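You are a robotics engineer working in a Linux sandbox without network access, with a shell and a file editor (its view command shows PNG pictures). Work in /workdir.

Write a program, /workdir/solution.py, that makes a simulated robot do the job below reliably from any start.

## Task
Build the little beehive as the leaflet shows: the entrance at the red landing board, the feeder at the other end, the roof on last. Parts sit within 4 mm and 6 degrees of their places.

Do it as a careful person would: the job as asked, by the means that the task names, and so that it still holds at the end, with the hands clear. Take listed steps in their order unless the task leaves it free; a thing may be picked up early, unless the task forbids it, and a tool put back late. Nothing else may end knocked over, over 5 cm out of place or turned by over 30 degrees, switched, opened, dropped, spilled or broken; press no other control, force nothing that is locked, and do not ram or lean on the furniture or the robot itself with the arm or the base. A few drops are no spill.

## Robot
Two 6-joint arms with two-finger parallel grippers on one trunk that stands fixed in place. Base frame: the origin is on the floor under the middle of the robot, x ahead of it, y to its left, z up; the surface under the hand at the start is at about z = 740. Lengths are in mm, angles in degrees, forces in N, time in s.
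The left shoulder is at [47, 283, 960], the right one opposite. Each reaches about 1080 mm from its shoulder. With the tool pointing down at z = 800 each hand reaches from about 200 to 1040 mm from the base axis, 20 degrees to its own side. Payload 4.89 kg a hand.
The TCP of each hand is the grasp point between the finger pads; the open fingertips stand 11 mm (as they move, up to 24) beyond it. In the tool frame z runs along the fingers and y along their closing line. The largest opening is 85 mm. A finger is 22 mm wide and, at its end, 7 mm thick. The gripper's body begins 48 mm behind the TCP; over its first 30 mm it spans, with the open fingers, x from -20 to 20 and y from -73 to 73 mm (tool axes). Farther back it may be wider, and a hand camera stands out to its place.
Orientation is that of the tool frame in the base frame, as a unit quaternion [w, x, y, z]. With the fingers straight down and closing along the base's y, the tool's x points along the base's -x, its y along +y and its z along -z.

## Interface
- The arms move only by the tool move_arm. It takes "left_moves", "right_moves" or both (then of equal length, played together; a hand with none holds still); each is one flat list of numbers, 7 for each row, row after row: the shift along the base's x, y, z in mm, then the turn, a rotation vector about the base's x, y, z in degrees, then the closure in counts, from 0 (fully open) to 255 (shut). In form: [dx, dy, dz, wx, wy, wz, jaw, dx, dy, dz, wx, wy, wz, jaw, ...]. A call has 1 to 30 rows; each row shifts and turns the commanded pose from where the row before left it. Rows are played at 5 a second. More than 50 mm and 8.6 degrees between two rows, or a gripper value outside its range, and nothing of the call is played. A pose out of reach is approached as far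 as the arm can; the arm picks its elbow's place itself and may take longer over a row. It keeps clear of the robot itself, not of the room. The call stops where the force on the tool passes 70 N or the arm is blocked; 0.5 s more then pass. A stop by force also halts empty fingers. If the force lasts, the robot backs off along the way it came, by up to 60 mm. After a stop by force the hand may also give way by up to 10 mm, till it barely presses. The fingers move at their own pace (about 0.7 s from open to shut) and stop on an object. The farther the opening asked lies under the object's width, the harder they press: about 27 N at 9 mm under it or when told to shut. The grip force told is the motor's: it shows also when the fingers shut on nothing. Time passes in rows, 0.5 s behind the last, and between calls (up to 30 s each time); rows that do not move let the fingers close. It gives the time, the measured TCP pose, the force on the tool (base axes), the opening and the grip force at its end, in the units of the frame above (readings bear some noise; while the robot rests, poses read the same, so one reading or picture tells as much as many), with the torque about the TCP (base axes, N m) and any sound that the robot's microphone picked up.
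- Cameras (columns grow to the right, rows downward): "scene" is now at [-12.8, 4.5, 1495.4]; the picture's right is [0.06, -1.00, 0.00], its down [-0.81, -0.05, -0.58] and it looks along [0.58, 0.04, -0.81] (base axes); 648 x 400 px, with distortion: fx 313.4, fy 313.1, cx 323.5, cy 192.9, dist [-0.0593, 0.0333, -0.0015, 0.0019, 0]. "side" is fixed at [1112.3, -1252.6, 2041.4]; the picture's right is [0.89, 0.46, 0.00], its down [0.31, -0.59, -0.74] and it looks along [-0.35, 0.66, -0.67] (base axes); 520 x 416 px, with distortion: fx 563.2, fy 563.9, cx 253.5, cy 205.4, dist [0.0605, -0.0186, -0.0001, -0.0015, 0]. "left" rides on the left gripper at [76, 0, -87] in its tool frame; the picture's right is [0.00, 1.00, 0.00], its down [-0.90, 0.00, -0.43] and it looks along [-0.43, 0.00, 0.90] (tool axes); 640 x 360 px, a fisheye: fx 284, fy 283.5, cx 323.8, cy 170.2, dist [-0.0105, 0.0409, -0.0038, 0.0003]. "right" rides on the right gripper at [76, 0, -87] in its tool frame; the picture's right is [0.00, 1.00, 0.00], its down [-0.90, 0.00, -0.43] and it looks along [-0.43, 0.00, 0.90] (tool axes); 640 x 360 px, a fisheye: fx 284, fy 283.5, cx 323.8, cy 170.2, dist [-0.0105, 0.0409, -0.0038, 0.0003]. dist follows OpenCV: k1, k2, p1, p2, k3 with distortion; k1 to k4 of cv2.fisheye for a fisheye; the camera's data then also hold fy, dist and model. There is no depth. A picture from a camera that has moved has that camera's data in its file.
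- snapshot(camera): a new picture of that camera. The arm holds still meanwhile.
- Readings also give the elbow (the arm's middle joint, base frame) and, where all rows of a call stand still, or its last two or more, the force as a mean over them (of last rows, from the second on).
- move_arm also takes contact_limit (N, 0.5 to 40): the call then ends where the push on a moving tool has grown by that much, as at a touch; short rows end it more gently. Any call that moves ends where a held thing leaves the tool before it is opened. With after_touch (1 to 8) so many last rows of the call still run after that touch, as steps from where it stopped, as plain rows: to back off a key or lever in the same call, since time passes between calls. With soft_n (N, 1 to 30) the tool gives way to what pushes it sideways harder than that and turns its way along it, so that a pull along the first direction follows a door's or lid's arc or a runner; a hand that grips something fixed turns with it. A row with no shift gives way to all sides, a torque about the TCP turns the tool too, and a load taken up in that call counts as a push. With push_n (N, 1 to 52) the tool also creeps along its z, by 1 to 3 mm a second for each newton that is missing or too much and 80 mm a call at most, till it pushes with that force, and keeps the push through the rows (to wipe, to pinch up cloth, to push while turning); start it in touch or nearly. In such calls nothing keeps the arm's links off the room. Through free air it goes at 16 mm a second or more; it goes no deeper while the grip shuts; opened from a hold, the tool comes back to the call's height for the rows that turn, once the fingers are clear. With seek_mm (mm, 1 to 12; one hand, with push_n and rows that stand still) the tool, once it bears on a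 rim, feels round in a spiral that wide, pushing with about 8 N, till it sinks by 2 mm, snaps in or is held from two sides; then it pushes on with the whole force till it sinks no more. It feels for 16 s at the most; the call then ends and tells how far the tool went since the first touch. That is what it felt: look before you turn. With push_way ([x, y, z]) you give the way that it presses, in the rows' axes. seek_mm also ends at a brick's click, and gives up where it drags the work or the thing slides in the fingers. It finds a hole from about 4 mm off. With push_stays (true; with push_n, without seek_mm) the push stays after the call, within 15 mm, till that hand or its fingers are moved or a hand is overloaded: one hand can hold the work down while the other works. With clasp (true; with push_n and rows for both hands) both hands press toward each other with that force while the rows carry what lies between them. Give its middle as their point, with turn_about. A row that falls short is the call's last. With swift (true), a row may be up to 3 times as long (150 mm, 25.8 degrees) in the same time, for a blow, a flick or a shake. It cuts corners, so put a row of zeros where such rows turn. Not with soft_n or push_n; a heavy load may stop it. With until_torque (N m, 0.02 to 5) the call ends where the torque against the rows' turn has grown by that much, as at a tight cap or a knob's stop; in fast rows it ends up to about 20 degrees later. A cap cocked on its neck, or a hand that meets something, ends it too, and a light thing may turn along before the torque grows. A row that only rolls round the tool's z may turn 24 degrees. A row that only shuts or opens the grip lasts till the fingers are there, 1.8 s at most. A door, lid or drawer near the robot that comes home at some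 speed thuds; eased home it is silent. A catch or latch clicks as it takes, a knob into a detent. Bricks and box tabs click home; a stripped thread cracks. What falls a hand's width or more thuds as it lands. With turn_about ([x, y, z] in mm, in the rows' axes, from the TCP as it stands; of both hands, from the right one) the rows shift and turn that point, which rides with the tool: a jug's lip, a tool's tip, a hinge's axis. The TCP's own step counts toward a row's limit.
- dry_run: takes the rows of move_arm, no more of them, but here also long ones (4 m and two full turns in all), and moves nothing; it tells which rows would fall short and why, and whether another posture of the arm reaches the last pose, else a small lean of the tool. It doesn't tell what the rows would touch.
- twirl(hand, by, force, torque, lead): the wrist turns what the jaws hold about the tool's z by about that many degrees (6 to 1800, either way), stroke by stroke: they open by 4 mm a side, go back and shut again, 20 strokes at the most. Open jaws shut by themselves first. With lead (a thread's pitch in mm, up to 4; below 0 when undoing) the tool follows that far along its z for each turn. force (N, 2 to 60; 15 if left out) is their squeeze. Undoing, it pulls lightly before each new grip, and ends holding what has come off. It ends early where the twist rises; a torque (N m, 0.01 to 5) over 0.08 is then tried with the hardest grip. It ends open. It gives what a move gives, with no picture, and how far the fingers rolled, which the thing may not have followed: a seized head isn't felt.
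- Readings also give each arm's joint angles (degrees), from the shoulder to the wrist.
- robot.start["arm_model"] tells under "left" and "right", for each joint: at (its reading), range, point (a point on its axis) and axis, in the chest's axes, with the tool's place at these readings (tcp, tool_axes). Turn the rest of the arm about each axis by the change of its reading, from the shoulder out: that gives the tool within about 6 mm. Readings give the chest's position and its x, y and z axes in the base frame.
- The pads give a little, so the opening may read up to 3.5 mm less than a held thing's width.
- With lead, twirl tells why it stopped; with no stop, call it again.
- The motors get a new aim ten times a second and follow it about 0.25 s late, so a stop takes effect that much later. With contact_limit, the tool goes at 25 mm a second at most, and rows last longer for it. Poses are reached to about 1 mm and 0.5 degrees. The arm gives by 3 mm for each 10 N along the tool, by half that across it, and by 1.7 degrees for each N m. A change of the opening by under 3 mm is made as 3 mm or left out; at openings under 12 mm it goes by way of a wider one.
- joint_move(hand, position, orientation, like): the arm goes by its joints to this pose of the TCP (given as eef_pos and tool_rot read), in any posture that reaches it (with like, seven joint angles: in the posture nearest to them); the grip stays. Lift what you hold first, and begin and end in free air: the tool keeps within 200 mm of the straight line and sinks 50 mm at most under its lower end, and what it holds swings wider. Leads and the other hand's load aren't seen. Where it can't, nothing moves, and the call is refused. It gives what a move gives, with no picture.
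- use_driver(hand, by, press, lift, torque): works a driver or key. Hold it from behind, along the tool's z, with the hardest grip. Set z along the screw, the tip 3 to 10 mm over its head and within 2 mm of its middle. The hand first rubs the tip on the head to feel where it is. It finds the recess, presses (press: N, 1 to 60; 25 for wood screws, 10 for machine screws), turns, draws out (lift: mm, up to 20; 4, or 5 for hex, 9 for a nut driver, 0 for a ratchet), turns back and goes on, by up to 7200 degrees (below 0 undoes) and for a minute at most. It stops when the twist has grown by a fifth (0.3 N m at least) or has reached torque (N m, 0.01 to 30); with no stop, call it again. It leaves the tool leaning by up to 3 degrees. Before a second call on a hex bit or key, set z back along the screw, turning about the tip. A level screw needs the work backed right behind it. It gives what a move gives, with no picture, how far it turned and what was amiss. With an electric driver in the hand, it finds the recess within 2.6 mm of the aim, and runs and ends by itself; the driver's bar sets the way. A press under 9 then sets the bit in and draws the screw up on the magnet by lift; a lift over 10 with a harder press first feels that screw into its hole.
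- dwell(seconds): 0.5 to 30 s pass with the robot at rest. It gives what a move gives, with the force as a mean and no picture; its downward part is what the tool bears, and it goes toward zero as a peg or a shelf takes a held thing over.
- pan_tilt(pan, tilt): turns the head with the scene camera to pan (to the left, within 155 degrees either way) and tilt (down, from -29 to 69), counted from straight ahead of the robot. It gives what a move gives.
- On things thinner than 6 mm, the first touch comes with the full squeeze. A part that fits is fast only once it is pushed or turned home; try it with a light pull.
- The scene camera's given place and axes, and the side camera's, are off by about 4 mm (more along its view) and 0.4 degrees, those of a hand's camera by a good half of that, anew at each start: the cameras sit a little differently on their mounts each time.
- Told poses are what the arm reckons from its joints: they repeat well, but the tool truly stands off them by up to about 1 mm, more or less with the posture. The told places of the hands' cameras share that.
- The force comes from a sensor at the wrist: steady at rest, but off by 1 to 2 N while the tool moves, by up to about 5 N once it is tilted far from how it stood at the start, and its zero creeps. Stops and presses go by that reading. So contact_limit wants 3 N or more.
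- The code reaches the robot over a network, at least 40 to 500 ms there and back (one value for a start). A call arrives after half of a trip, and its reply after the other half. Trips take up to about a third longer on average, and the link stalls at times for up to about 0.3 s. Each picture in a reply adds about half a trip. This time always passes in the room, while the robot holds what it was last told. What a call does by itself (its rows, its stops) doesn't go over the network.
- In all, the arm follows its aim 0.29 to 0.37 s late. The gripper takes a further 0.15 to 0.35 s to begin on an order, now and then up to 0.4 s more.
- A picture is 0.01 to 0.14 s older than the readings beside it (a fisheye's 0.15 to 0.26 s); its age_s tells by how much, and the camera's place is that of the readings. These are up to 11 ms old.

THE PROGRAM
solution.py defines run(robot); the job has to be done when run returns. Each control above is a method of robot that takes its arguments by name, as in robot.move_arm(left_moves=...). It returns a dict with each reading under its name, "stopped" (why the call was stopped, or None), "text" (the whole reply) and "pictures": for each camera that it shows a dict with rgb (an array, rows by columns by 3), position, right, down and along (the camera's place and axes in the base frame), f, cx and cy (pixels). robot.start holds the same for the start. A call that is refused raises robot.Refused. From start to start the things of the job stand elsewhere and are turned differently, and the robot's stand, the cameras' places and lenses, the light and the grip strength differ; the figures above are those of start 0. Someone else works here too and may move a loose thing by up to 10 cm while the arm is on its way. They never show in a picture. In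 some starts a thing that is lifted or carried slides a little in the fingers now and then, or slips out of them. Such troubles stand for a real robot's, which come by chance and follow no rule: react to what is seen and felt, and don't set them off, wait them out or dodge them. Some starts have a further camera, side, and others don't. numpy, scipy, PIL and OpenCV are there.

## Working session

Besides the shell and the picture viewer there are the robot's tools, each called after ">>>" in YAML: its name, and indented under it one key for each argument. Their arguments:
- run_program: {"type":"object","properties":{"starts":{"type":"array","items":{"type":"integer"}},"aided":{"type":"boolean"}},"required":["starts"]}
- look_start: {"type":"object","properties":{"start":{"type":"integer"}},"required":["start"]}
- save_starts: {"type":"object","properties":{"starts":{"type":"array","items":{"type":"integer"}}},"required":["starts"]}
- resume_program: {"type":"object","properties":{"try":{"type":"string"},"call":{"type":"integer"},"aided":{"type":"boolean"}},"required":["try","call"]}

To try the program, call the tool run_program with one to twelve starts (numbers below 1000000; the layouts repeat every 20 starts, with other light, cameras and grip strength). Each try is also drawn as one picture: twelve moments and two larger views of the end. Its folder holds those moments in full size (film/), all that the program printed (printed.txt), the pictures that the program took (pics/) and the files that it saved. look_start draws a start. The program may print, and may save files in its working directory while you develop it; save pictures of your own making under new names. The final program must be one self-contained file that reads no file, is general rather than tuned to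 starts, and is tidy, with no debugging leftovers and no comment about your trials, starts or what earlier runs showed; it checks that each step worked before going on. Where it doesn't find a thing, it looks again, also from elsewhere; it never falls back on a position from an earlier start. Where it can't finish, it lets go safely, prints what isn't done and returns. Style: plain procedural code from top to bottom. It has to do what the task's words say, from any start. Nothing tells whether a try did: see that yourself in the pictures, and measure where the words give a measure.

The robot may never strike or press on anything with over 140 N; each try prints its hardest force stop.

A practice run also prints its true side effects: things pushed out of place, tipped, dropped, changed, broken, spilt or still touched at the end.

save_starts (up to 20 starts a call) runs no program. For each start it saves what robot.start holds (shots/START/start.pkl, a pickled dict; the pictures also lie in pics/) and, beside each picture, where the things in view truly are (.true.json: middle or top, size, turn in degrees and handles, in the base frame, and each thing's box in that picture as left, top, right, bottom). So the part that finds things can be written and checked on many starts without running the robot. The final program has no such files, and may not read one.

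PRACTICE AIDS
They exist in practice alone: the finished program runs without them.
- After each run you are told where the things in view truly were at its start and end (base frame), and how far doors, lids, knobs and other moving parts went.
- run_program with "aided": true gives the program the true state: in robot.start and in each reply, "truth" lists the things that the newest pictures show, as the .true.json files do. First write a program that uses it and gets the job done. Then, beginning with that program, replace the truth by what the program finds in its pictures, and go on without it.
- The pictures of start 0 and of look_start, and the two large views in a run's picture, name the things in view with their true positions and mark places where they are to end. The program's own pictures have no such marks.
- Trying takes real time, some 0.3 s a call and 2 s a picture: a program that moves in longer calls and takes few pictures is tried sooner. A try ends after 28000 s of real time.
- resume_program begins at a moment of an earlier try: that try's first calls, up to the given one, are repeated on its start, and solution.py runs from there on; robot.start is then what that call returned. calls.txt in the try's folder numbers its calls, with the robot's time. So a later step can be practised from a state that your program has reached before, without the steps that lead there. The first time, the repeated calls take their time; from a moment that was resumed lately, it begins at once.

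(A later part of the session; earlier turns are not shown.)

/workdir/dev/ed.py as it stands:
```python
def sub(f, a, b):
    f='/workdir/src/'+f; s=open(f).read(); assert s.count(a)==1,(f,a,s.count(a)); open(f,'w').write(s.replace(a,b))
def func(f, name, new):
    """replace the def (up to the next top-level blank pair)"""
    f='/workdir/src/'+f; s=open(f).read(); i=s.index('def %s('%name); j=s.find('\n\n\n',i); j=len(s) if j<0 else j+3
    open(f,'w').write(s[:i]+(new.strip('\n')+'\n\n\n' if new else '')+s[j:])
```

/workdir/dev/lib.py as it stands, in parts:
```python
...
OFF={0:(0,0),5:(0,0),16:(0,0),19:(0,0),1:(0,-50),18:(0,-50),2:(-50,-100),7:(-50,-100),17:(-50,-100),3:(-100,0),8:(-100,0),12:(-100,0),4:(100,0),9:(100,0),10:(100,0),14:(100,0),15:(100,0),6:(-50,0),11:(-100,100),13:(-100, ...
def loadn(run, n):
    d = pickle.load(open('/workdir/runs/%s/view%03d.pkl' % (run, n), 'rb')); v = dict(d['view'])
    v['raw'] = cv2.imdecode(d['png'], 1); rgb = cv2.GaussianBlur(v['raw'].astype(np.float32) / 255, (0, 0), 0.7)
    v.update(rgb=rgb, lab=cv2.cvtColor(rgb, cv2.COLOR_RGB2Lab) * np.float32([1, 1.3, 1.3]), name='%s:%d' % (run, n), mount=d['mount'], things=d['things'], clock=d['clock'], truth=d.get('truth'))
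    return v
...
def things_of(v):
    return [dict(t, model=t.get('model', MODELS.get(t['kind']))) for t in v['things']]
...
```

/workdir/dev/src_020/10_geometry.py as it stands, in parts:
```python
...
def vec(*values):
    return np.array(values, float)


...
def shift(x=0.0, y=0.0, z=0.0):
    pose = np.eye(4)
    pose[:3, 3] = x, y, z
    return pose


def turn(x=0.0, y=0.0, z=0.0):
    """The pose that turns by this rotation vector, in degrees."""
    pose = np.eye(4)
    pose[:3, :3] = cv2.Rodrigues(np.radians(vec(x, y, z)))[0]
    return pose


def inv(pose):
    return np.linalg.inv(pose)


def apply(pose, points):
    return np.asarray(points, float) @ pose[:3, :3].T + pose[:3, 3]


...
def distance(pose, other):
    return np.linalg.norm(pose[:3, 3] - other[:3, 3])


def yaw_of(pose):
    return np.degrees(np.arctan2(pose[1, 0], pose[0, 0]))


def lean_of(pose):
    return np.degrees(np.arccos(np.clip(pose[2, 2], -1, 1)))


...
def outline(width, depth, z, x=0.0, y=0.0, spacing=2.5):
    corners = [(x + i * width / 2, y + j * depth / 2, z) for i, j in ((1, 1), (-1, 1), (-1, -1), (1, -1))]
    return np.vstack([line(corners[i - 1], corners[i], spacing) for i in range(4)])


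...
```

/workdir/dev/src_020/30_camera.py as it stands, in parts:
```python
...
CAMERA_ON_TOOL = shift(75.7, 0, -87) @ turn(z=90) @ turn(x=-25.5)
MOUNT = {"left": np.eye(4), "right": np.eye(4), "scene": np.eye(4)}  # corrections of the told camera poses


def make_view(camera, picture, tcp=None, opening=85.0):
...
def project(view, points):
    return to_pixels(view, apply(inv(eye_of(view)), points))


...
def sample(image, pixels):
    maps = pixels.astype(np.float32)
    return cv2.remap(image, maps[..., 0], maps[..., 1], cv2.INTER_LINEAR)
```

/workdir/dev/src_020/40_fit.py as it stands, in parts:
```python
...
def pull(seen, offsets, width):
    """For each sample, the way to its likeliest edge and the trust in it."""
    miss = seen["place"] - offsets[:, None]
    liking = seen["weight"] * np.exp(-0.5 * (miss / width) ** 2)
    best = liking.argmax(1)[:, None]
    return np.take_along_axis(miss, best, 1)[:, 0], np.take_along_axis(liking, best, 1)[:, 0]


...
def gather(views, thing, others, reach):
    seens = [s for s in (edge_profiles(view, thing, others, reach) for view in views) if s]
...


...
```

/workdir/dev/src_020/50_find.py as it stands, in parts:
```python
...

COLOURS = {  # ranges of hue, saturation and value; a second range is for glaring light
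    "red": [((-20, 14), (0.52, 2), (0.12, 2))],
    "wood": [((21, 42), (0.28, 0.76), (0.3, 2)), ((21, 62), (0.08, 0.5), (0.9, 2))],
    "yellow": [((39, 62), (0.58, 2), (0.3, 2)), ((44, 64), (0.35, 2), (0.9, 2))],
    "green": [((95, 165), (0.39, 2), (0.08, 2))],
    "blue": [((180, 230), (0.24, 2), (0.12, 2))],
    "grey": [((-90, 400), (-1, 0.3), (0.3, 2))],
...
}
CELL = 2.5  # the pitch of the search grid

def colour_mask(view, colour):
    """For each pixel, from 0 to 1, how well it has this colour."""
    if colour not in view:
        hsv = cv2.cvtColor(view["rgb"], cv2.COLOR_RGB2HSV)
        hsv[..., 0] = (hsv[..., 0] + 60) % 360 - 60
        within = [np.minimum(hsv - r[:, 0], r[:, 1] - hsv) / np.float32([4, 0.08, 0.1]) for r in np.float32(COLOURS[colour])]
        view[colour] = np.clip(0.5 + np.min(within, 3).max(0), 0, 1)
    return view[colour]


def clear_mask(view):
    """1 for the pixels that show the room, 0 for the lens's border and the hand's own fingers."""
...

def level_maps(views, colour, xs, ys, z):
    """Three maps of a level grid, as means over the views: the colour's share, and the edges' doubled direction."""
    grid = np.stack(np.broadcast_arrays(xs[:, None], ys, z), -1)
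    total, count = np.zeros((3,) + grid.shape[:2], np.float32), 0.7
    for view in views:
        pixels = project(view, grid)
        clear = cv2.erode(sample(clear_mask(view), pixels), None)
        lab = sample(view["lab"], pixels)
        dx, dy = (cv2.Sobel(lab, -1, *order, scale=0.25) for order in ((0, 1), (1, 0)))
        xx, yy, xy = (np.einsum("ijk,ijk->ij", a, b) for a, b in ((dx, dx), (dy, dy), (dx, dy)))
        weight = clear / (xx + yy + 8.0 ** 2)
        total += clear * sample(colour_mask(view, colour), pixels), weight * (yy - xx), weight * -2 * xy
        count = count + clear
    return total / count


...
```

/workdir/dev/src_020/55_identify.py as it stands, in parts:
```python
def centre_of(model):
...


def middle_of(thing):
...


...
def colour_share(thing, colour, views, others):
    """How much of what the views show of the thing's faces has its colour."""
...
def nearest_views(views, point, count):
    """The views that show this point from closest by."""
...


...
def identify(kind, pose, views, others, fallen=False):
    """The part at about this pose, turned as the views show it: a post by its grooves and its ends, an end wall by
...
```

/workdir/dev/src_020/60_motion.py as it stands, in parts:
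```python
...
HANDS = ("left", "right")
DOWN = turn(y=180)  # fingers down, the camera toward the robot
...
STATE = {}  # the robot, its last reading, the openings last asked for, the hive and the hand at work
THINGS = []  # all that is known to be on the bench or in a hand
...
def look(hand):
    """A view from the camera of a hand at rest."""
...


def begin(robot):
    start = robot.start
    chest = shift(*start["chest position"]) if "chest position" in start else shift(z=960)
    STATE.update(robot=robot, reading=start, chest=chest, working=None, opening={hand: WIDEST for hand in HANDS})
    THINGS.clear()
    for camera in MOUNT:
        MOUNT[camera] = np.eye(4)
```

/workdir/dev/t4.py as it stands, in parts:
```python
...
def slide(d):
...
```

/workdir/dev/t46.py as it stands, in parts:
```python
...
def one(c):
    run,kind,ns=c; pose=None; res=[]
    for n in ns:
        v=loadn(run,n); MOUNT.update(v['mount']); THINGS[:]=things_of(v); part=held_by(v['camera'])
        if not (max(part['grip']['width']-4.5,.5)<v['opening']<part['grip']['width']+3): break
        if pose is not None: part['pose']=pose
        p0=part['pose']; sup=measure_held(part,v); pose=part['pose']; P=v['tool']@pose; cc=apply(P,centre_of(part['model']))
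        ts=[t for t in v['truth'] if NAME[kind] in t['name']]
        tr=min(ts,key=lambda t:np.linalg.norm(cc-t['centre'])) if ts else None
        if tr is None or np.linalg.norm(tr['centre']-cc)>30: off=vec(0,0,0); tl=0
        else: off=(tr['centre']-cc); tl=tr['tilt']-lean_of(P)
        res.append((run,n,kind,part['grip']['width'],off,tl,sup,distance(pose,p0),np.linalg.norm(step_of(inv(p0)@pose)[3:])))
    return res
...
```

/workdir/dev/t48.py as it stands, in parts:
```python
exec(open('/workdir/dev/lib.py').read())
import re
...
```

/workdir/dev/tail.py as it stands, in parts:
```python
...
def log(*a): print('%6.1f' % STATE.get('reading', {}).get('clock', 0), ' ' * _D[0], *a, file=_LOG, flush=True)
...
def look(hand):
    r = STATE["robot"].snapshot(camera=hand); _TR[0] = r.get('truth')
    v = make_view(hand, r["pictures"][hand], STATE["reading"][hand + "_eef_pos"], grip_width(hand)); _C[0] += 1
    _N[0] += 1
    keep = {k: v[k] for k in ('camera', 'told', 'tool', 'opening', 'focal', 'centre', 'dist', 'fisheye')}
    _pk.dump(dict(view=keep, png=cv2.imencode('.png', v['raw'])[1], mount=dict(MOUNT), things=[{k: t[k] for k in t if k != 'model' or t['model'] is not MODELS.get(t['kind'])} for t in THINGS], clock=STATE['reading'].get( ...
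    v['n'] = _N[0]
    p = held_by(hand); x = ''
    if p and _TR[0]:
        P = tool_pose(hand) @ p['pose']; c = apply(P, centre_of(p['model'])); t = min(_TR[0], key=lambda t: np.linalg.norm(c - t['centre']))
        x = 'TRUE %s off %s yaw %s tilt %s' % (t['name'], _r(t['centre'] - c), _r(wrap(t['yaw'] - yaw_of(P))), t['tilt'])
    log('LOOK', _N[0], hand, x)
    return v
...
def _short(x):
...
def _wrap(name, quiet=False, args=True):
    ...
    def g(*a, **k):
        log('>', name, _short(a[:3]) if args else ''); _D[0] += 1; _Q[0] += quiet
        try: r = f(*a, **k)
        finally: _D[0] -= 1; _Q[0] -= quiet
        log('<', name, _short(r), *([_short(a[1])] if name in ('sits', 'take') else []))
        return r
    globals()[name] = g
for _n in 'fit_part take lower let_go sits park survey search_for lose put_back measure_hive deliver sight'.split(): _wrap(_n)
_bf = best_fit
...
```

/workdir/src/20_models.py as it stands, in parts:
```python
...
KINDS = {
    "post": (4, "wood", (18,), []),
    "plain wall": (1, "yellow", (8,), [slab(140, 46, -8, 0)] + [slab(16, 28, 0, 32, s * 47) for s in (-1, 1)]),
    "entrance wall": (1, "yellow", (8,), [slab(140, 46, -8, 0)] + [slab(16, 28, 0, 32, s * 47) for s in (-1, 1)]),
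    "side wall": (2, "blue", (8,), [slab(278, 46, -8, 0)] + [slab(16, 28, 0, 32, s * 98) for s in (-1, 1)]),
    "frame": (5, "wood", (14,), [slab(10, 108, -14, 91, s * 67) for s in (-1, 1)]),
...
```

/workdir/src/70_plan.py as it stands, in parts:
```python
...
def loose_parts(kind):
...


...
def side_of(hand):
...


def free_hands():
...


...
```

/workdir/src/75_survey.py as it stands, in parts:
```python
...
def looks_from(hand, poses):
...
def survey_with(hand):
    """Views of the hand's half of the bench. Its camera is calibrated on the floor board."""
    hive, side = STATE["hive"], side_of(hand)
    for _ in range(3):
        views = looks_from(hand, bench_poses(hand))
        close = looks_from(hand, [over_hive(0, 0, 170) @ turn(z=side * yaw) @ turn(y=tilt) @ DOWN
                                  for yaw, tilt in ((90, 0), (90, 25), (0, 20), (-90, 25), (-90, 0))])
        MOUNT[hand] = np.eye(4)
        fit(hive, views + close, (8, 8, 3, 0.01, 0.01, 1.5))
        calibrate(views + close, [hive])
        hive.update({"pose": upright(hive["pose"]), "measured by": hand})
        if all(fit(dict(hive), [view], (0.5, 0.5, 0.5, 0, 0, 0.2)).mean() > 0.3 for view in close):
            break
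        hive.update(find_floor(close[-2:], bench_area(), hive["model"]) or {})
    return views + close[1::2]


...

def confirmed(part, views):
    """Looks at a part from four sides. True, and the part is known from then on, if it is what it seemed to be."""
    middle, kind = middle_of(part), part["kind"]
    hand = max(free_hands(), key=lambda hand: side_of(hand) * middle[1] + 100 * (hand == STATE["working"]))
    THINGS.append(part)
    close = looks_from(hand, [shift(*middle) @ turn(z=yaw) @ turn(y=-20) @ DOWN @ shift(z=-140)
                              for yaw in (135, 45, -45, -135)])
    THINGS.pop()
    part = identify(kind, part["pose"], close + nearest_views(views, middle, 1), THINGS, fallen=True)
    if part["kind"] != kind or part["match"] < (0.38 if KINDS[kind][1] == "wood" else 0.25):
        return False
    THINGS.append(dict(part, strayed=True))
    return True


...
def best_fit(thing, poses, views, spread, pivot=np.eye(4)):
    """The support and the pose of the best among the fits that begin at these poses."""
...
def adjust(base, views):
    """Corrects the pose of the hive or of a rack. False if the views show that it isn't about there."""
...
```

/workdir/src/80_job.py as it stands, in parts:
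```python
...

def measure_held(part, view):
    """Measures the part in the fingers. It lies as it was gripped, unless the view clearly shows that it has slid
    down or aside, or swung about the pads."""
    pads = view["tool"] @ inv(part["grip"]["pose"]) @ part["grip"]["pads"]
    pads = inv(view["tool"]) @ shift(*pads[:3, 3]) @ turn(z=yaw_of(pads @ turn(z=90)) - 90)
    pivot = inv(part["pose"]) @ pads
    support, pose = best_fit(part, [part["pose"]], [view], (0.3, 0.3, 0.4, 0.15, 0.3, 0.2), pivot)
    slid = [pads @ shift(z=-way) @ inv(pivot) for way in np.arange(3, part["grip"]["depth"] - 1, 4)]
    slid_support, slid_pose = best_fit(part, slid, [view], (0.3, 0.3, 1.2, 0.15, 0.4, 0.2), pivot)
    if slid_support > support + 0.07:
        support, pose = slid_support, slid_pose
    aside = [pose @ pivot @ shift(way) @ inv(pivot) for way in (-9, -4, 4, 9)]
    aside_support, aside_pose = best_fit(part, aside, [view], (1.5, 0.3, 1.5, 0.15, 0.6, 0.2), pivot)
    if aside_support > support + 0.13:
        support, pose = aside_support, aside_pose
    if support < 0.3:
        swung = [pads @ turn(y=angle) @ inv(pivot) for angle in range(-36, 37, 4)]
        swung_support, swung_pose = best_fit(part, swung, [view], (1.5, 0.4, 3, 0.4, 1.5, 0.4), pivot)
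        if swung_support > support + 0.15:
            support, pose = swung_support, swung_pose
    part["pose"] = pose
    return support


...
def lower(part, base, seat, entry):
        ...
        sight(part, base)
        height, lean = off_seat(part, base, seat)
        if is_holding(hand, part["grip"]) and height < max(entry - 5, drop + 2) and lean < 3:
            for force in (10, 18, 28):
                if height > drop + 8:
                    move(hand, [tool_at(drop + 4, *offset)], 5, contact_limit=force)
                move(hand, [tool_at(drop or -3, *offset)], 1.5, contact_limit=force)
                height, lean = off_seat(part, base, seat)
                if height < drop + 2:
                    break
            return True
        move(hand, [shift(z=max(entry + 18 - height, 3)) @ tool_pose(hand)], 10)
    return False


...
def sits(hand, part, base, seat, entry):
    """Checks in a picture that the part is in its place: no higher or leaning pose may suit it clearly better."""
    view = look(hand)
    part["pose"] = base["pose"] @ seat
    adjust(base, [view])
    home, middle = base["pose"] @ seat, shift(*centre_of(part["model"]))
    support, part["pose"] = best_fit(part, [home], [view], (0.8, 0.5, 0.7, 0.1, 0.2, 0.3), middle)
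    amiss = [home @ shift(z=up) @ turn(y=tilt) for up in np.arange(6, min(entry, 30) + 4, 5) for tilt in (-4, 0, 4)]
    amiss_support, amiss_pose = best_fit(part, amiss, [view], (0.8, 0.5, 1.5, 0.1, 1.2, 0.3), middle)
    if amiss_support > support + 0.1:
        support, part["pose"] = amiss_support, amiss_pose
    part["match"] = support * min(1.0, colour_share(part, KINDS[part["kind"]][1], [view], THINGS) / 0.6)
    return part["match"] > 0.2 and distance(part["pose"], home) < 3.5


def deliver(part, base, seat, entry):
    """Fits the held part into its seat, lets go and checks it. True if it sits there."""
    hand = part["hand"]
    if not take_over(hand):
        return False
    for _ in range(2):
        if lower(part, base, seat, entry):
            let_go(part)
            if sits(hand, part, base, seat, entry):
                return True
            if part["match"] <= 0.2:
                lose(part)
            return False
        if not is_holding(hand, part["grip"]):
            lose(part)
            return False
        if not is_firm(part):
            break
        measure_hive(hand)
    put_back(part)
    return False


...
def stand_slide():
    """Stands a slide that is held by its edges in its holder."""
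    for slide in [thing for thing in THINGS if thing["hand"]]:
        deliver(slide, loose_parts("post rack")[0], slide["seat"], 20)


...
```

```bash
cd /workdir; cat > /tmp/e3.py <<'EOF'
exec(open('/workdir/dev/ed.py').read())
func('80_job.py','measure_held','''
def measure_held(part, view):
    """Measures the part in the fingers. It lies as before, unless the view clearly shows that it has slid down or
    aside, or swung about the pads. The slide shows too few edges to tell more than the first."""
    def better(best, start, moves, spread, margin):
        support, pose = best_fit(part, [pads @ move @ inv(pads) @ start for move in moves], [view], spread, inv(start) @ pads)
        return (support, pose) if support > best[0] + margin else best

    gripped, depth = inv(part["grip"]["pose"]), part["grip"]["depth"]
    pads = view["tool"] @ gripped @ part["grip"]["pads"]
    pads = inv(view["tool"]) @ shift(*pads[:3, 3]) @ turn(z=yaw_of(pads @ turn(z=90)) - 90)
    best = better((0, part["pose"]), part["pose"], [shift()], (0.3, 0.3, 0.4, 0.15, 0.3, 0.2), 0)
    best = better(best, gripped, [shift(z=-way) for way in np.arange(0, depth - 1, 4)], (0.3, 0.3, 1.2, 0.15, 0.4, 0.2), 0.07)
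    if part["kind"] != "slide":
        best = better(best, best[1], [shift(way) for way in (-9, -4, 4, 9)], (1.5, 0.3, 1.5, 0.15, 0.6, 0.2), 0.13)
        if best[0] < 0.3:
            best = better(best, best[1], [turn(y=angle) for angle in range(-36, 37, 4)], (1.5, 0.4, 3, 0.4, 1.5, 0.4), 0.15)
    part["pose"] = best[1]
    return best[0]
''')
sub('80_job.py','''        deliver(slide, loose_parts("post rack")[0], slide["seat"], 20)
''','''        if deliver(slide, loose_parts("post rack")[0], slide["seat"], 20):
            slide["pose"] = slide["pose"] @ turn(x=3.5)  # it leans toward its tab
''')
EOF
python /tmp/e3.py; python dev/t46.py slide '01[1369]_*' '02[01]_*'; time python dev/t46.py '' '021_*' '020_start18' '016_start4[1-6]' | grep -v " slide "
```

```text
slide 14 107 rms [0.41 0.94 1.85] tilt 1.20 sup [0.1  0.27 0.39]
013_start18 54 slide 14 [ 0.2  0.5 -0.6] tilt 1.2 sup 0.34 moved 4.0 0.3
013_start20 53 slide 14 [0.3 1.4 1.6] tilt 3.6 sup 0.39 moved 2.3 0.1
013_start20 54 slide 14 [-0.2  1.   2.3] tilt 3.5 sup 0.10 moved 0.1 0.0
013_start29 81 slide 14 [0.5 2.5 3.2] tilt 1.6 sup 0.46 moved 9.5 0.1
013_start29 82 slide 14 [ 0.   1.6 -3.6] tilt -2.2 sup 0.40 moved 6.2 0.4
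013_start29 83 slide 14 [ 0.3  1.4 -4. ] tilt -2.0 sup 0.41 moved 0.1 0.1
013_start31 50 slide 14 [-0.5  2.9 -0.1] tilt 2.8 sup 0.33 moved 1.0 0.3
013_start31 51 slide 14 [-0.2  1.9 -3.2] tilt 2.5 sup 0.24 moved 3.6 0.6
013_start34 64 slide 14 [ 0.1  1.4 -0.3] tilt 2.7 sup 0.43 moved 0.3 0.2
013_start34 65 slide 14 [ 0.1  1.5 -0. ] tilt 2.7 sup 0.18 moved 0.1 0.0
016_start49 73 slide 14 [-0.   0.9  6.6] tilt 0.5 sup 0.45 moved 6.9 0.4
016_start49 74 slide 14 [ 0.3  1.1 -1.4] tilt 1.3 sup 0.33 moved 7.9 0.7
021_start62 67 slide 14 [0.1 0.8 6.9] tilt 0.3 sup 0.45 moved 7.7 0.5
021_start62 68 slide 14 [-0.3 -0.1 -0.6] tilt 1.1 sup 0.43 moved 7.4 1.0
021_start69 71 slide 14 [0.5 0.7 8. ] tilt 2.9 sup 0.29 moved 7.9 0.1
021_start69 72 slide 14 [ 0.2  1.1 -1.2] tilt 2.0 sup 0.24 moved 9.7 0.1
021_start69 73 slide 14 [ 0.4  0.9 -1.9] tilt -2.7 sup 0.25 moved 0.1 0.1
021_start71 65 slide 14 [0.6 1.7 7.3] tilt 2.7 sup 0.37 moved 8.1 0.1
021_start71 66 slide 14 [ 0.6  1.8 -1.8] tilt 1.7 sup 0.20 moved 9.2 0.0
cork 38 42 rms [0. 0. 0.] tilt 0.00 sup [0.29 0.31 0.38]
crown board 14 42 rms [0.51 0.55 0.92] tilt 0.29 sup [0.55 0.56 0.61]
entrance wall 10 48 rms [0.81 0.47 0.55] tilt 0.43 sup [0.56 0.61 0.64]
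feeder 3 42 rms [0.61 0.63 0.76] tilt 0.28 sup [0.4  0.46 0.58]
frame 16 210 rms [0.52 0.51 0.87] tilt 0.36 sup [0.52 0.63 0.69]
plain wall 10 48 rms [1.8  0.59 1.73] tilt 0.70 sup [0.43 0.65 0.69]
post 28 240 rms [0.61 0.7  2.69] tilt 0.40 sup [0.26 0.4  0.49]
roof 20 42 rms [0. 0. 0.] tilt 0.00 sup [0.39 0.44 0.54]
side wall 10 102 rms [0.57 0.62 1.34] tilt 0.30 sup [0.49 0.52 0.56]
slide 14 48 rms [0.41 0.75 2.12] tilt 1.03 sup [0.19 0.26 0.37]
021_start61 36 post 28 [ 0.1 -0.2  1.3] tilt 1.1 sup 0.54 moved 3.8 1.0
021_start61 45 side wall 10 [-0.1  0.2  1.6] tilt 0.4 sup 0.54 moved 3.6 0.2
021_start61 87 frame 16 [ 0.1 -0.5 -0.1] tilt 0.8 sup 0.74 moved 6.1 0.2
021_start63 48 post 28 [ 0.  -2.2  2.3] tilt 0.5 sup 0.55 moved 3.3 0.2
021_start67 44 side wall 10 [-1.   1.   1.6] tilt -0.0 sup 0.56 moved 9.9 0.1
021_start67 49 side wall 10 [-0.2 -0.6  1.8] tilt -0.3 sup 0.52 moved 5.8 0.2
021_start69 59 plain wall 10 [-1.4 -0.7  1.8] tilt -0.2 sup 0.68 moved 7.7 0.1
021_start69 82 frame 16 [-0.4 -0.7  1. ] tilt -0.4 sup 0.64 moved 5.5 0.4
021_start69 106 crown board 14 [-0.7  0.2  1.7] tilt 0.4 sup 0.55 moved 5.3 0.6
021_start73 77 frame 16 [ 0.2 -0.7 -0.3] tilt -0.0 sup 0.62 moved 4.7 0.1
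021_start78 37 post 28 [-0.8  1.6  1.2] tilt 0.6 sup 0.53 moved 3.8 0.1
021_start78 56 plain wall 10 [-0.4 -0.4  1.2] tilt -0.1 sup 0.68 moved 4.1 0.1
021_start79 80 post 28 [-0.7 -0.5 21.8] tilt -0.9 sup 0.26 moved 1.5 0.5
021_start79 81 post 28 [-1.  -1.3 22.7] tilt -0.7 sup 0.30 moved 0.4 0.2
021_start79 82 post 28 [-0.1 -1.2 22.8] tilt -0.7 sup 0.31 moved 0.1 0.1
020_start18 63 side wall 10 [ 0.2 -0.2  0.5] tilt -0.4 sup 0.61 moved 7.1 0.3
020_start18 92 plain wall 10 [-1.1 -0.7  2.2] tilt 0.4 sup 0.65 moved 22.3 0.2
020_start18 94 plain wall 10 [-11.3  -0.2   1.3] tilt 4.3 sup 0.43 moved 6.7 0.1
020_start18 161 frame 16 [-0.6  0.3  0.6] tilt -0.2 sup 0.66 moved 7.7 0.1
020_start18 254 roof 20 [0. 0. 0.] tilt 0.0 sup 0.55 moved 5.0 0.3
016_start42 26 post 28 [-0.1  0.2  1.7] tilt -0.1 sup 0.61 moved 20.4 0.4
016_start44 37 post 28 [-0.7 -0.2 -0.4] tilt -0.2 sup 0.45 moved 3.4 0.4
016_start44 87 frame 16 [-0.4  0.1  0.3] tilt -0.1 sup 0.73 moved 7.7 0.1
016_start46 102 cork 38 [0. 0. 0.] tilt 0.0 sup 0.37 moved 3.5 0.0
real	1m51.657s
user	3m37.411s
sys	0m1.139s
```

```bash
cd /workdir; cat > /tmp/e4.py <<'EOF'
exec(open('/workdir/dev/ed.py').read())
sub('30_camera.py','''  # corrections of the told camera poses
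''','''  # corrections of the told camera poses
GAINS = {"left": np.ones(3), "right": np.ones(3), "scene": np.ones(3)}  # corrections of the cameras' colour casts
''')
sub('50_find.py','''COLOURS = {  # ranges of hue, saturation and value; a second range is for glaring light
    "red": [((-20, 14), (0.52, 2), (0.12, 2))],
    "wood": [((21, 42), (0.28, 0.76), (0.3, 2)), ((21, 62), (0.08, 0.5), (0.9, 2))],
    "yellow": [((39, 62), (0.58, 2), (0.3, 2)), ((44, 64), (0.35, 2), (0.9, 2))],
    "green": [((95, 165), (0.39, 2), (0.08, 2))],
''','''COLOURS = {  # ranges of hue, saturation and value; further ranges are for glare and for shade
    "red": [((-20, 14), (0.52, 2), (0.12, 2))],
    "wood": [((21, 42), (0.28, 0.76), (0.3, 2)), ((21, 62), (0.08, 0.5), (0.9, 2)), ((30, 42), (0.45, 0.76), (0.14, 2))],
    "yellow": [((38.5, 62), (0.55, 2), (0.3, 2)), ((44, 64), (0.33, 2), (0.88, 2)), ((37, 62), (0.74, 2), (0.14, 2))],
    "green": [((95, 165), (0.39, 2), (0.08, 2)), ((106, 165), (0.28, 2), (0.08, 2))],
''')
sub('50_find.py','''CELL = 2.5''','''FLOOR_COLOUR = vec(0.71, 0.52, 0.32)
CELL = 2.5''')
sub('50_find.py','''hsv = cv2.cvtColor(view["rgb"], cv2.COLOR_RGB2HSV)''','''hsv = cv2.cvtColor(view["rgb"] * np.float32(GAINS[view["camera"]]), cv2.COLOR_RGB2HSV)''')
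sub('50_find.py','''def level_maps(''','''def balance_colours(views, floor):
    """Sets the gains of the views' camera so that the floor board has its own colour and is not darker."""
    points, colours = apply(floor["pose"], outline(160, 80, 0)[:, :3]), []
    for view in views:
        pixels = project(view, points)[None]
        colours.extend(sample(view["rgb"], pixels)[sample(clear_mask(view), pixels) > 0.9])
    if colours:
        gains = FLOOR_COLOUR / np.maximum(np.median(colours, 0), 0.05)
        GAINS[views[0]["camera"]] = gains / min(1, gains.mean())


def level_maps(''')
sub('75_survey.py','''hive["model"]) or {})
    return views + close[1::2]''','''hive["model"]) or {})
    balance_colours(views + close, hive)
    return views + close[1::2]''')
sub('60_motion.py','''        MOUNT[camera] = np.eye(4)
''','''        MOUNT[camera], GAINS[camera] = np.eye(4), np.ones(3)
''')
func('75_survey.py','confirmed','''
def looks_around(hand, part):
    """Close views of a part from four sides."""
    middle = shift(*middle_of(part))
    return looks_from(hand, [middle @ turn(z=yaw) @ turn(y=-20) @ DOWN @ shift(z=-140) for yaw in (135, 45, -45, -135)])


def confirmed(part, views):
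    """Looks closely at a part. True, and the part is known from then on, if it is what it seemed to be."""
    middle, kind = middle_of(part), part["kind"]
    hand = max(free_hands(), key=lambda hand: side_of(hand) * middle[1] + 100 * (hand == STATE["working"]))
    THINGS.append(part)
    close = looks_around(hand, part)
    THINGS.pop()
    part = identify(kind, part["pose"], close + nearest_views(views, middle, 1), THINGS, fallen=True)
    if part["kind"] != kind or part["match"] < (0.38 if KINDS[kind][1] == "wood" else 0.25):
        return False
    THINGS.append(dict(part, strayed=True))
    return True
''')
func('80_job.py','sits','''
def sits(part, base, seat, entry, views):
    """Checks in the views that the part is in its place: no higher or leaning pose may suit it clearly better."""
    part["pose"] = base["pose"] @ seat
    adjust(base, views)
    home, middle = base["pose"] @ seat, shift(*centre_of(part["model"]))
    support, part["pose"] = best_fit(part, [home], views, (0.8, 0.5, 0.7, 0.1, 0.2, 0.3), middle)
    amiss = [home @ shift(z=up) @ turn(y=tilt) for up in np.arange(6, min(entry, 30) + 4, 5) for tilt in (-4, 0, 4)]
    amiss_support, amiss_pose = best_fit(part, amiss, views, (0.8, 0.5, 1.5, 0.1, 1.2, 0.3), middle)
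    if amiss_support > support + 0.1:
        support, part["pose"] = amiss_support, amiss_pose
    part["match"] = support * min(1.0, colour_share(part, KINDS[part["kind"]][1], views, THINGS) / 0.4)
    return part["match"] > 0.2 and distance(part["pose"], home) < 3.5
''')
sub('80_job.py','''            if sits(hand, part, base, seat, entry):
''','''            view = look(hand)
            if sits(part, base, seat, entry, [view]) or sits(part, base, seat, entry, [view] + looks_around(hand, part)):
''')
sub('80_job.py','''                if height < drop + 2:
                    break
            return True
''','''                if height < drop + 2:
                    break
            if height < drop + 10:
                return True
''')
EOF
python /tmp/e4.py
python - <<'EOF'
s=open('/workdir/dev/tail.py').read()
s=s.replace("mount=dict(MOUNT),","mount=dict(MOUNT), gains=dict(GAINS),").replace("*([_short(a[1])] if name in ('sits', 'take') else [])","*([_short(a[name == 'take'])] if name in ('sits', 'take', 'confirmed') else [])").replace("measure_hive deliver sight'","measure_hive deliver sight confirmed'")
open('/workdir/dev/tail.py','w').write(s)
s=open('/workdir/dev/lib.py').read()
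s=s.replace("    v['raw'] = cv2.imdecode(d['png'], 1);","    set_gains(run)\n    v['raw'] = cv2.imdecode(d['png'], 1);").replace("def loadn(run, n):","""_GR=[None]
def set_gains(run):
    if _GR[0]==run: return
    _GR[0]=run; old=dict(MOUNT)
    try:
        ref=loadn(run,19); MOUNT.update(ref['mount']); vs=[loadn(run,n) for n in range(1,19)]
        for h in HANDS: balance_colours([v for v in vs if v['camera']==h],things_of(ref)[0])
    except FileNotFoundError: pass
    MOUNT.update(old)
def loadn(run, n):""")
open('/workdir/dev/lib.py','w').write(s)
EOF
cat > dev/t49.py <<'EOF'
# candidates inspected by confirmed(): features of true and false ones
import os; os.environ['OMP_NUM_THREADS']=os.environ['OPENBLAS_NUM_THREADS']='1'
exec(open('/workdir/dev/lib.py').read())
import re
cv2.setNumThreads(1)
NAME={'post':'post','side wall':'side wall','plain wall':'plain','entrance wall':'entrance wall','slide':'slide','feeder':'feeder','frame':'frame','crown board':'crown','cork':'cork','roof':'roof'}
def cases(run):
    L=open('/workdir/runs/%s/log.txt'%run).read().split('\n'); out=[]; kind=None; ns=[]
    for l in L:
        m=re.search(r'> search_for \(([a-z ]+)',l)
        if m: kind=m[1]
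        if '< search_for' in l: kind=None
        if '< find' in l: ns=[]
        m=re.search(r'LOOK (\d+)',l)
        if m: ns.append(int(m[1]))
        if kind and re.match(r'\s*[\d.]+\s+fit '+kind,l) and ns: out.append((run,kind,ns[-4:])); ns=[]
    return out
def groups(thing,views,others):
    seens=gather(views,thing,others,4)
    if not seens: return [0,0,0],[0,0,0]
    sup=np.concatenate([pull(s,np.zeros(len(s['local'])),.8)[1] for s in seens]); ax=np.abs(np.vstack([thing['model']['edges'][s['index'],3:] for s in seens])).argmax(1)
    return [sup[ax==i].sum()/(3+(ax==i).sum()) for i in range(3)],[int((ax==i).sum()) for i in range(3)]
def one(c):
    run,kind,ns=c; vs=[loadn(run,n) for n in ns]; MOUNT.update(vs[-1]['mount']); th=things_of(vs[-1]); part=th.pop()
    if part['kind']!=kind: return None
    vs=[v for v in vs if len(v['things'])==len(th)+1]
    t=identify(kind,part['pose'],vs,th,fallen=True); cc=middle_of(t)
    tr=[x for v in vs for x in v['truth'] or [] if NAME[kind] in x['name']]
    d=min([np.linalg.norm(cc-x['centre']) for x in tr],default=999)
    g,n=groups(t,vs,th)
    return run,ns[-1],kind,len(vs),d,t['match'],g,n,colour_share(t,KINDS[kind][1],vs,th),cc,lean_of(t['pose'])
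if __name__=='__main__':
    from multiprocessing import Pool
    runs=[os.path.basename(p) for a in sys.argv[1:] for p in sorted(glob.glob('/workdir/runs/'+a))]
    R=[r for r in Pool().map(one,[c for r in runs for c in cases(r)]) if r]; pickle.dump(R,open('/tmp/t49.pkl','wb'))
    for r in sorted(R,key=lambda r:(r[2],r[4]>6,-r[5])):
        if r[4]<6 or r[5]>.33: print(r[0][:3]+r[0][9:],r[1],r[2],'d%.0f m%.2f'%r[4:6],np.round(r[6],2),'c%.2f'%r[8],r[9].round(),'%.0f'%r[10])
EOF
time python dev/t49.py '019_*' '02[01]_*'
```

```text
0203 217 cork d999 m0.59 [0.6  0.55 0.  ] c0.99 [ 260. -219.  750.] 1
0200 223 cork d999 m0.53 [0.54 0.5  0.  ] c0.99 [ 360. -265.  750.] 1
0203 203 crown board d1 m0.57 [0.53 0.59 0.5 ] c0.89 [ 293. -349.  752.] 0
02018 219 crown board d1 m0.54 [0.55 0.55 0.45] c0.88 [ 417. -411.  751.] 0
02017 221 crown board d0 m0.54 [0.51 0.57 0.34] c0.89 [ 357. -469.  752.] 0
0200 208 crown board d1 m0.49 [0.5  0.5  0.32] c0.89 [ 405. -358.  752.] 0
02017 124 feeder d1 m0.58 [0.64 0.48 0.5 ] c0.69 [ 548. -326.  799.] 0
0203 120 feeder d1 m0.57 [0.63 0.48 0.47] c0.60 [ 505. -227.  799.] 1
02018 124 feeder d1 m0.53 [0.6  0.43 0.39] c0.69 [ 612. -275.  798.] 2
0200 125 feeder d1 m0.49 [0.55 0.43 0.39] c0.68 [ 593. -226.  798.] 0
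0203 171 frame d1 m0.60 [0.62 0.5  0.39] c0.97 [ 496. -370.  800.] 0
02017 152 frame d1 m0.58 [0.61 0.46 0.29] c0.99 [ 558. -506.  800.] 0
02017 189 frame d1 m0.58 [0.59 0.52 0.3 ] c0.98 [ 553. -398.  800.] 0
0203 136 frame d1 m0.56 [0.59 0.41 0.34] c0.99 [ 502. -262.  800.] 0
02018 152 frame d1 m0.55 [0.57 0.43 0.47] c0.99 [ 597. -455.  799.] 0
02018 185 frame d1 m0.55 [0.58 0.44 0.19] c0.98 [ 605. -347.  800.] 0
0200 174 frame d1 m0.54 [0.57 0.38 0.33] c0.99 [ 601. -369.  800.] 0
0200 141 frame d1 m0.50 [0.53 0.37 0.21] c0.99 [ 603. -262.  800.] 0
02164 110 plain wall d2 m0.52 [0.44 0.52 0.55] c0.98 [668. 388. 801.] 0
02164 76 plain wall d2 m0.52 [0.43 0.56 0.55] c0.98 [668. 388. 801.] 0
02164 98 plain wall d2 m0.51 [0.44 0.5  0.55] c0.98 [668. 388. 801.] 0
02164 64 plain wall d2 m0.50 [0.43 0.51 0.53] c0.98 [668. 388. 801.] 0
02164 86 plain wall d2 m0.49 [0.43 0.52 0.53] c0.98 [668. 388. 801.] 0
02164 122 plain wall d2 m0.48 [0.43 0.52 0.53] c0.98 [668. 388. 801.] 0
02164 134 plain wall d2 m0.47 [0.43 0.5  0.48] c0.98 [668. 388. 801.] 0
01913 148 post d1 m0.64 [0.4  0.6  0.73] c0.96 [329.  90. 754.] 90
01913 134 post d1 m0.63 [0.38 0.59 0.72] c0.96 [329.  90. 754.] 90
01913 113 post d1 m0.62 [0.38 0.57 0.72] c0.95 [330.  90. 754.] 90
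01913 127 post d1 m0.62 [0.38 0.58 0.72] c0.96 [330.  90. 754.] 90
01913 97 post d1 m0.62 [0.36 0.58 0.72] c0.96 [330.  90. 754.] 90
01913 120 post d1 m0.62 [0.37 0.57 0.72] c0.96 [330.  90. 754.] 90
01913 141 post d1 m0.62 [0.38 0.58 0.7 ] c0.96 [330.  90. 754.] 90
0193 118 post d1 m0.61 [0.39 0.51 0.67] c0.94 [227. -49. 775.] 86
0196 26 post d0 m0.60 [0.49 0.33 0.64] c0.94 [383.  -0. 775.] 82
0193 105 post d1 m0.59 [0.38 0.47 0.66] c0.95 [227. -49. 775.] 86
0193 56 post d0 m0.59 [0.55 0.38 0.66] c0.95 [227. -40. 776.] 86
0193 72 post d1 m0.58 [0.42 0.48 0.63] c0.92 [227. -47. 777.] 87
0193 92 post d1 m0.57 [0.36 0.45 0.65] c0.96 [228. -48. 776.] 86
0191 57 post d1 m0.57 [0.56 0.56 0.56] c0.94 [370.  22. 809.] 0
0191 72 post d1 m0.56 [0.51 0.51 0.58] c0.94 [370. -93. 809.] 0
02163 140 post d0 m0.56 [0.46 0.5  0.58] c0.96 [312.  64. 776.] 93
0193 111 post d1 m0.55 [0.31 0.4  0.63] c0.82 [227. -48. 775.] 86
0196 69 post d1 m0.55 [0.54 0.52 0.55] c0.98 [320. 130. 810.] 0
01910 39 post d1 m0.53 [0.35 0.43 0.58] c0.97 [535. 193. 754.] 90
01910 145 post d1 m0.52 [0.33 0.46 0.58] c0.96 [535. 193. 754.] 90
0193 98 post d1 m0.52 [0.3  0.42 0.59] c0.80 [228. -48. 776.] 86
01910 131 post d1 m0.52 [0.33 0.43 0.57] c0.96 [535. 193. 754.] 90
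0193 85 post d1 m0.52 [0.28 0.39 0.6 ] c0.80 [228. -48. 776.] 86
01910 138 post d1 m0.52 [0.34 0.44 0.57] c0.97 [535. 193. 754.] 90
01910 124 post d0 m0.52 [0.33 0.44 0.56] c0.96 [535. 193. 754.] 90
02163 129 post d0 m0.51 [0.43 0.39 0.55] c0.98 [357. 129. 778.] 90
0197 120 post d1 m0.51 [0.49 0.5  0.5 ] c0.97 [321. -28. 810.] 0
01910 67 post d1 m0.50 [0.35 0.44 0.55] c0.96 [535. 193. 755.] 90
0197 135 post d1 m0.50 [0.46 0.48 0.51] c0.97 [321.  31. 810.] 0
0193 26 post d1 m0.50 [0.29 0.53 0.53] c0.98 [394.   5. 778.] 90
0194 42 post d0 m0.49 [0.35 0.53 0.52] c0.96 [517. 187. 754.] 90
02179 236 post d1 m0.48 [0.37 0.36 0.52] c0.96 [710. -91. 762.] 98
02179 201 post d1 m0.48 [0.38 0.37 0.51] c0.97 [710. -91. 761.] 98
02179 208 post d1 m0.48 [0.38 0.37 0.51] c0.97 [710. -91. 762.] 98
02179 194 post d1 m0.48 [0.36 0.38 0.51] c0.97 [710. -91. 761.] 98
02179 222 post d1 m0.48 [0.38 0.35 0.51] c0.97 [710. -91. 761.] 98
02179 229 post d1 m0.47 [0.38 0.32 0.51] c0.97 [710. -91. 761.] 98
02179 105 post d1 m0.46 [0.42 0.33 0.52] c0.94 [ 564. -118.  777.] 90
02179 215 post d1 m0.46 [0.35 0.36 0.49] c0.96 [710. -91. 761.] 98
0190 65 post d1 m0.45 [0.44 0.44 0.45] c0.99 [370. 130. 809.] 0
0190 108 post d1 m0.44 [0.4  0.37 0.46] c0.98 [371. -44. 809.] 0
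0190 93 post d1 m0.39 [0.48 0.42 0.34] c0.98 [371.  72. 809.] 0
0196 101 post d292 m0.49 [0.48 0.07 0.6 ] c0.68 [237. 352. 766.] 93
01910 53 post d341 m0.41 [0.44 0.2  0.46] c0.64 [876. 200. 765.] 91
0203 242 roof d999 m0.55 [0.57 0.65 0.29] c0.86 [328. 342. 769.] 0
02017 252 roof d999 m0.52 [0.55 0.58 0.24] c0.87 [361. 271. 769.] 0
02018 250 roof d999 m0.50 [0.53 0.56 0.27] c0.87 [412. 299. 769.] 0
02173 115 roof d999 m0.47 [0.49 0.52 0.24] c0.87 [340. 426. 773.] 3
0200 249 roof d999 m0.42 [0.46 0.44 0.2 ] c0.87 [390. 326. 769.] 0
0204 69 side wall d0 m0.58 [0.63 0.28 0.6 ] c0.99 [797. 324. 792.] 69
0204 90 side wall d0 m0.57 [0.61 0.28 0.62] c0.99 [797. 324. 792.] 69
0204 97 side wall d0 m0.57 [0.63 0.28 0.59] c0.99 [797. 324. 792.] 69
0204 104 side wall d1 m0.57 [0.63 0.28 0.59] c0.99 [797. 324. 792.] 69
0204 76 side wall d0 m0.57 [0.62 0.28 0.59] c0.99 [797. 324. 792.] 69
0204 83 side wall d0 m0.56 [0.61 0.27 0.6 ] c0.98 [797. 324. 792.] 69
0203 55 side wall d1 m0.55 [0.58 0.51 0.51] c0.87 [548. 311. 803.] 5
02017 83 side wall d1 m0.54 [0.57 0.47 0.52] c0.90 [560. 227. 803.] 0
0203 79 side wall d1 m0.54 [0.57 0.47 0.51] c0.82 [509. 320. 803.] 0
02018 59 side wall d0 m0.53 [0.6  0.45 0.47] c0.92 [648. 274. 803.] 5
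02017 59 side wall d1 m0.53 [0.55 0.48 0.51] c0.94 [602. 211. 803.] 0
02018 83 side wall d0 m0.51 [0.54 0.44 0.49] c0.89 [610. 263. 803.] 0
02019 79 side wall d1 m0.50 [0.56 0.45 0.44] c0.85 [605. 322. 802.] 5
02011 98 side wall d1 m0.50 [0.47 0.35 0.58] c0.87 [543. 418. 777.] 89
0206 86 side wall d1 m0.50 [0.47 0.35 0.59] c0.90 [608. 346. 768.] 91
0206 107 side wall d1 m0.49 [0.45 0.36 0.59] c0.90 [608. 346. 768.] 91
02011 105 side wall d1 m0.49 [0.47 0.33 0.56] c0.88 [543. 418. 777.] 89
02011 112 side wall d1 m0.49 [0.47 0.33 0.57] c0.88 [544. 418. 777.] 89
02011 84 side wall d1 m0.49 [0.49 0.34 0.54] c0.88 [544. 418. 777.] 89
0206 114 side wall d1 m0.49 [0.46 0.35 0.58] c0.91 [608. 346. 768.] 91
0206 79 side wall d1 m0.49 [0.44 0.38 0.59] c0.90 [608. 346. 768.] 91
0206 100 side wall d1 m0.49 [0.45 0.37 0.58] c0.90 [608. 346. 768.] 91
0206 55 side wall d1 m0.49 [0.52 0.46 0.43] c0.79 [602. 317. 802.] 0
02011 91 side wall d1 m0.48 [0.46 0.34 0.56] c0.88 [544. 418. 777.] 89
0206 93 side wall d1 m0.48 [0.44 0.34 0.59] c0.90 [608. 346. 768.] 91
0204 55 side wall d1 m0.48 [0.43 0.31 0.6 ] c0.97 [797. 325. 792.] 69
02011 119 side wall d1 m0.47 [0.45 0.32 0.54] c0.88 [544. 418. 777.] 89
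02019 55 side wall d2 m0.46 [0.48 0.45 0.41] c0.89 [652. 324. 802.] 0
0200 60 side wall d1 m0.41 [0.47 0.38 0.34] c0.91 [652. 311. 803.] 0
0200 84 side wall d1 m0.41 [0.46 0.36 0.36] c0.86 [618. 304. 815.] 7
0207 83 side wall d1 m0.40 [0.42 0.46 0.34] c0.88 [556. 219. 803.] 5
0207 73 side wall d2 m0.40 [0.43 0.4  0.34] c0.86 [557. 219. 803.] 6
02011 60 side wall d1 m0.40 [0.41 0.42 0.38] c0.81 [552. 414. 803.] 0
0207 93 side wall d1 m0.39 [0.42 0.41 0.34] c0.87 [556. 219. 803.] 5
0209 64 side wall d2 m0.39 [0.44 0.37 0.33] c0.92 [751. 312. 802.] 0
0207 103 side wall d1 m0.39 [0.4  0.42 0.34] c0.86 [557. 219. 803.] 6
0207 113 side wall d1 m0.38 [0.39 0.46 0.32] c0.87 [556. 219. 803.] 5
0209 124 side wall d2 m0.38 [0.42 0.34 0.34] c0.87 [713. 316. 802.] 6
0209 112 side wall d2 m0.38 [0.42 0.34 0.34] c0.88 [713. 316. 802.] 6
0209 100 side wall d2 m0.37 [0.42 0.34 0.33] c0.87 [713. 316. 802.] 6
0209 88 side wall d2 m0.37 [0.4  0.34 0.32] c0.87 [713. 316. 802.] 6
02171 96 slide d2 m0.42 [0.52 0.15 0.46] c0.89 [434. -79. 762.] 1
02171 103 slide d2 m0.42 [0.48 0.18 0.46] c0.88 [434. -79. 762.] 1
02171 82 slide d2 m0.41 [0.49 0.17 0.45] c0.89 [434. -79. 762.] 1
02171 110 slide d2 m0.40 [0.46 0.15 0.46] c0.85 [434. -79. 763.] 1
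02171 89 slide d1 m0.36 [0.5  0.15 0.32] c0.88 [433. -81. 762.] 5
02171 75 slide d2 m0.34 [0.45 0.17 0.34] c0.88 [433. -81. 761.] 5
real	1m41.826s
user	3m7.499s
sys	0m6.601s
```

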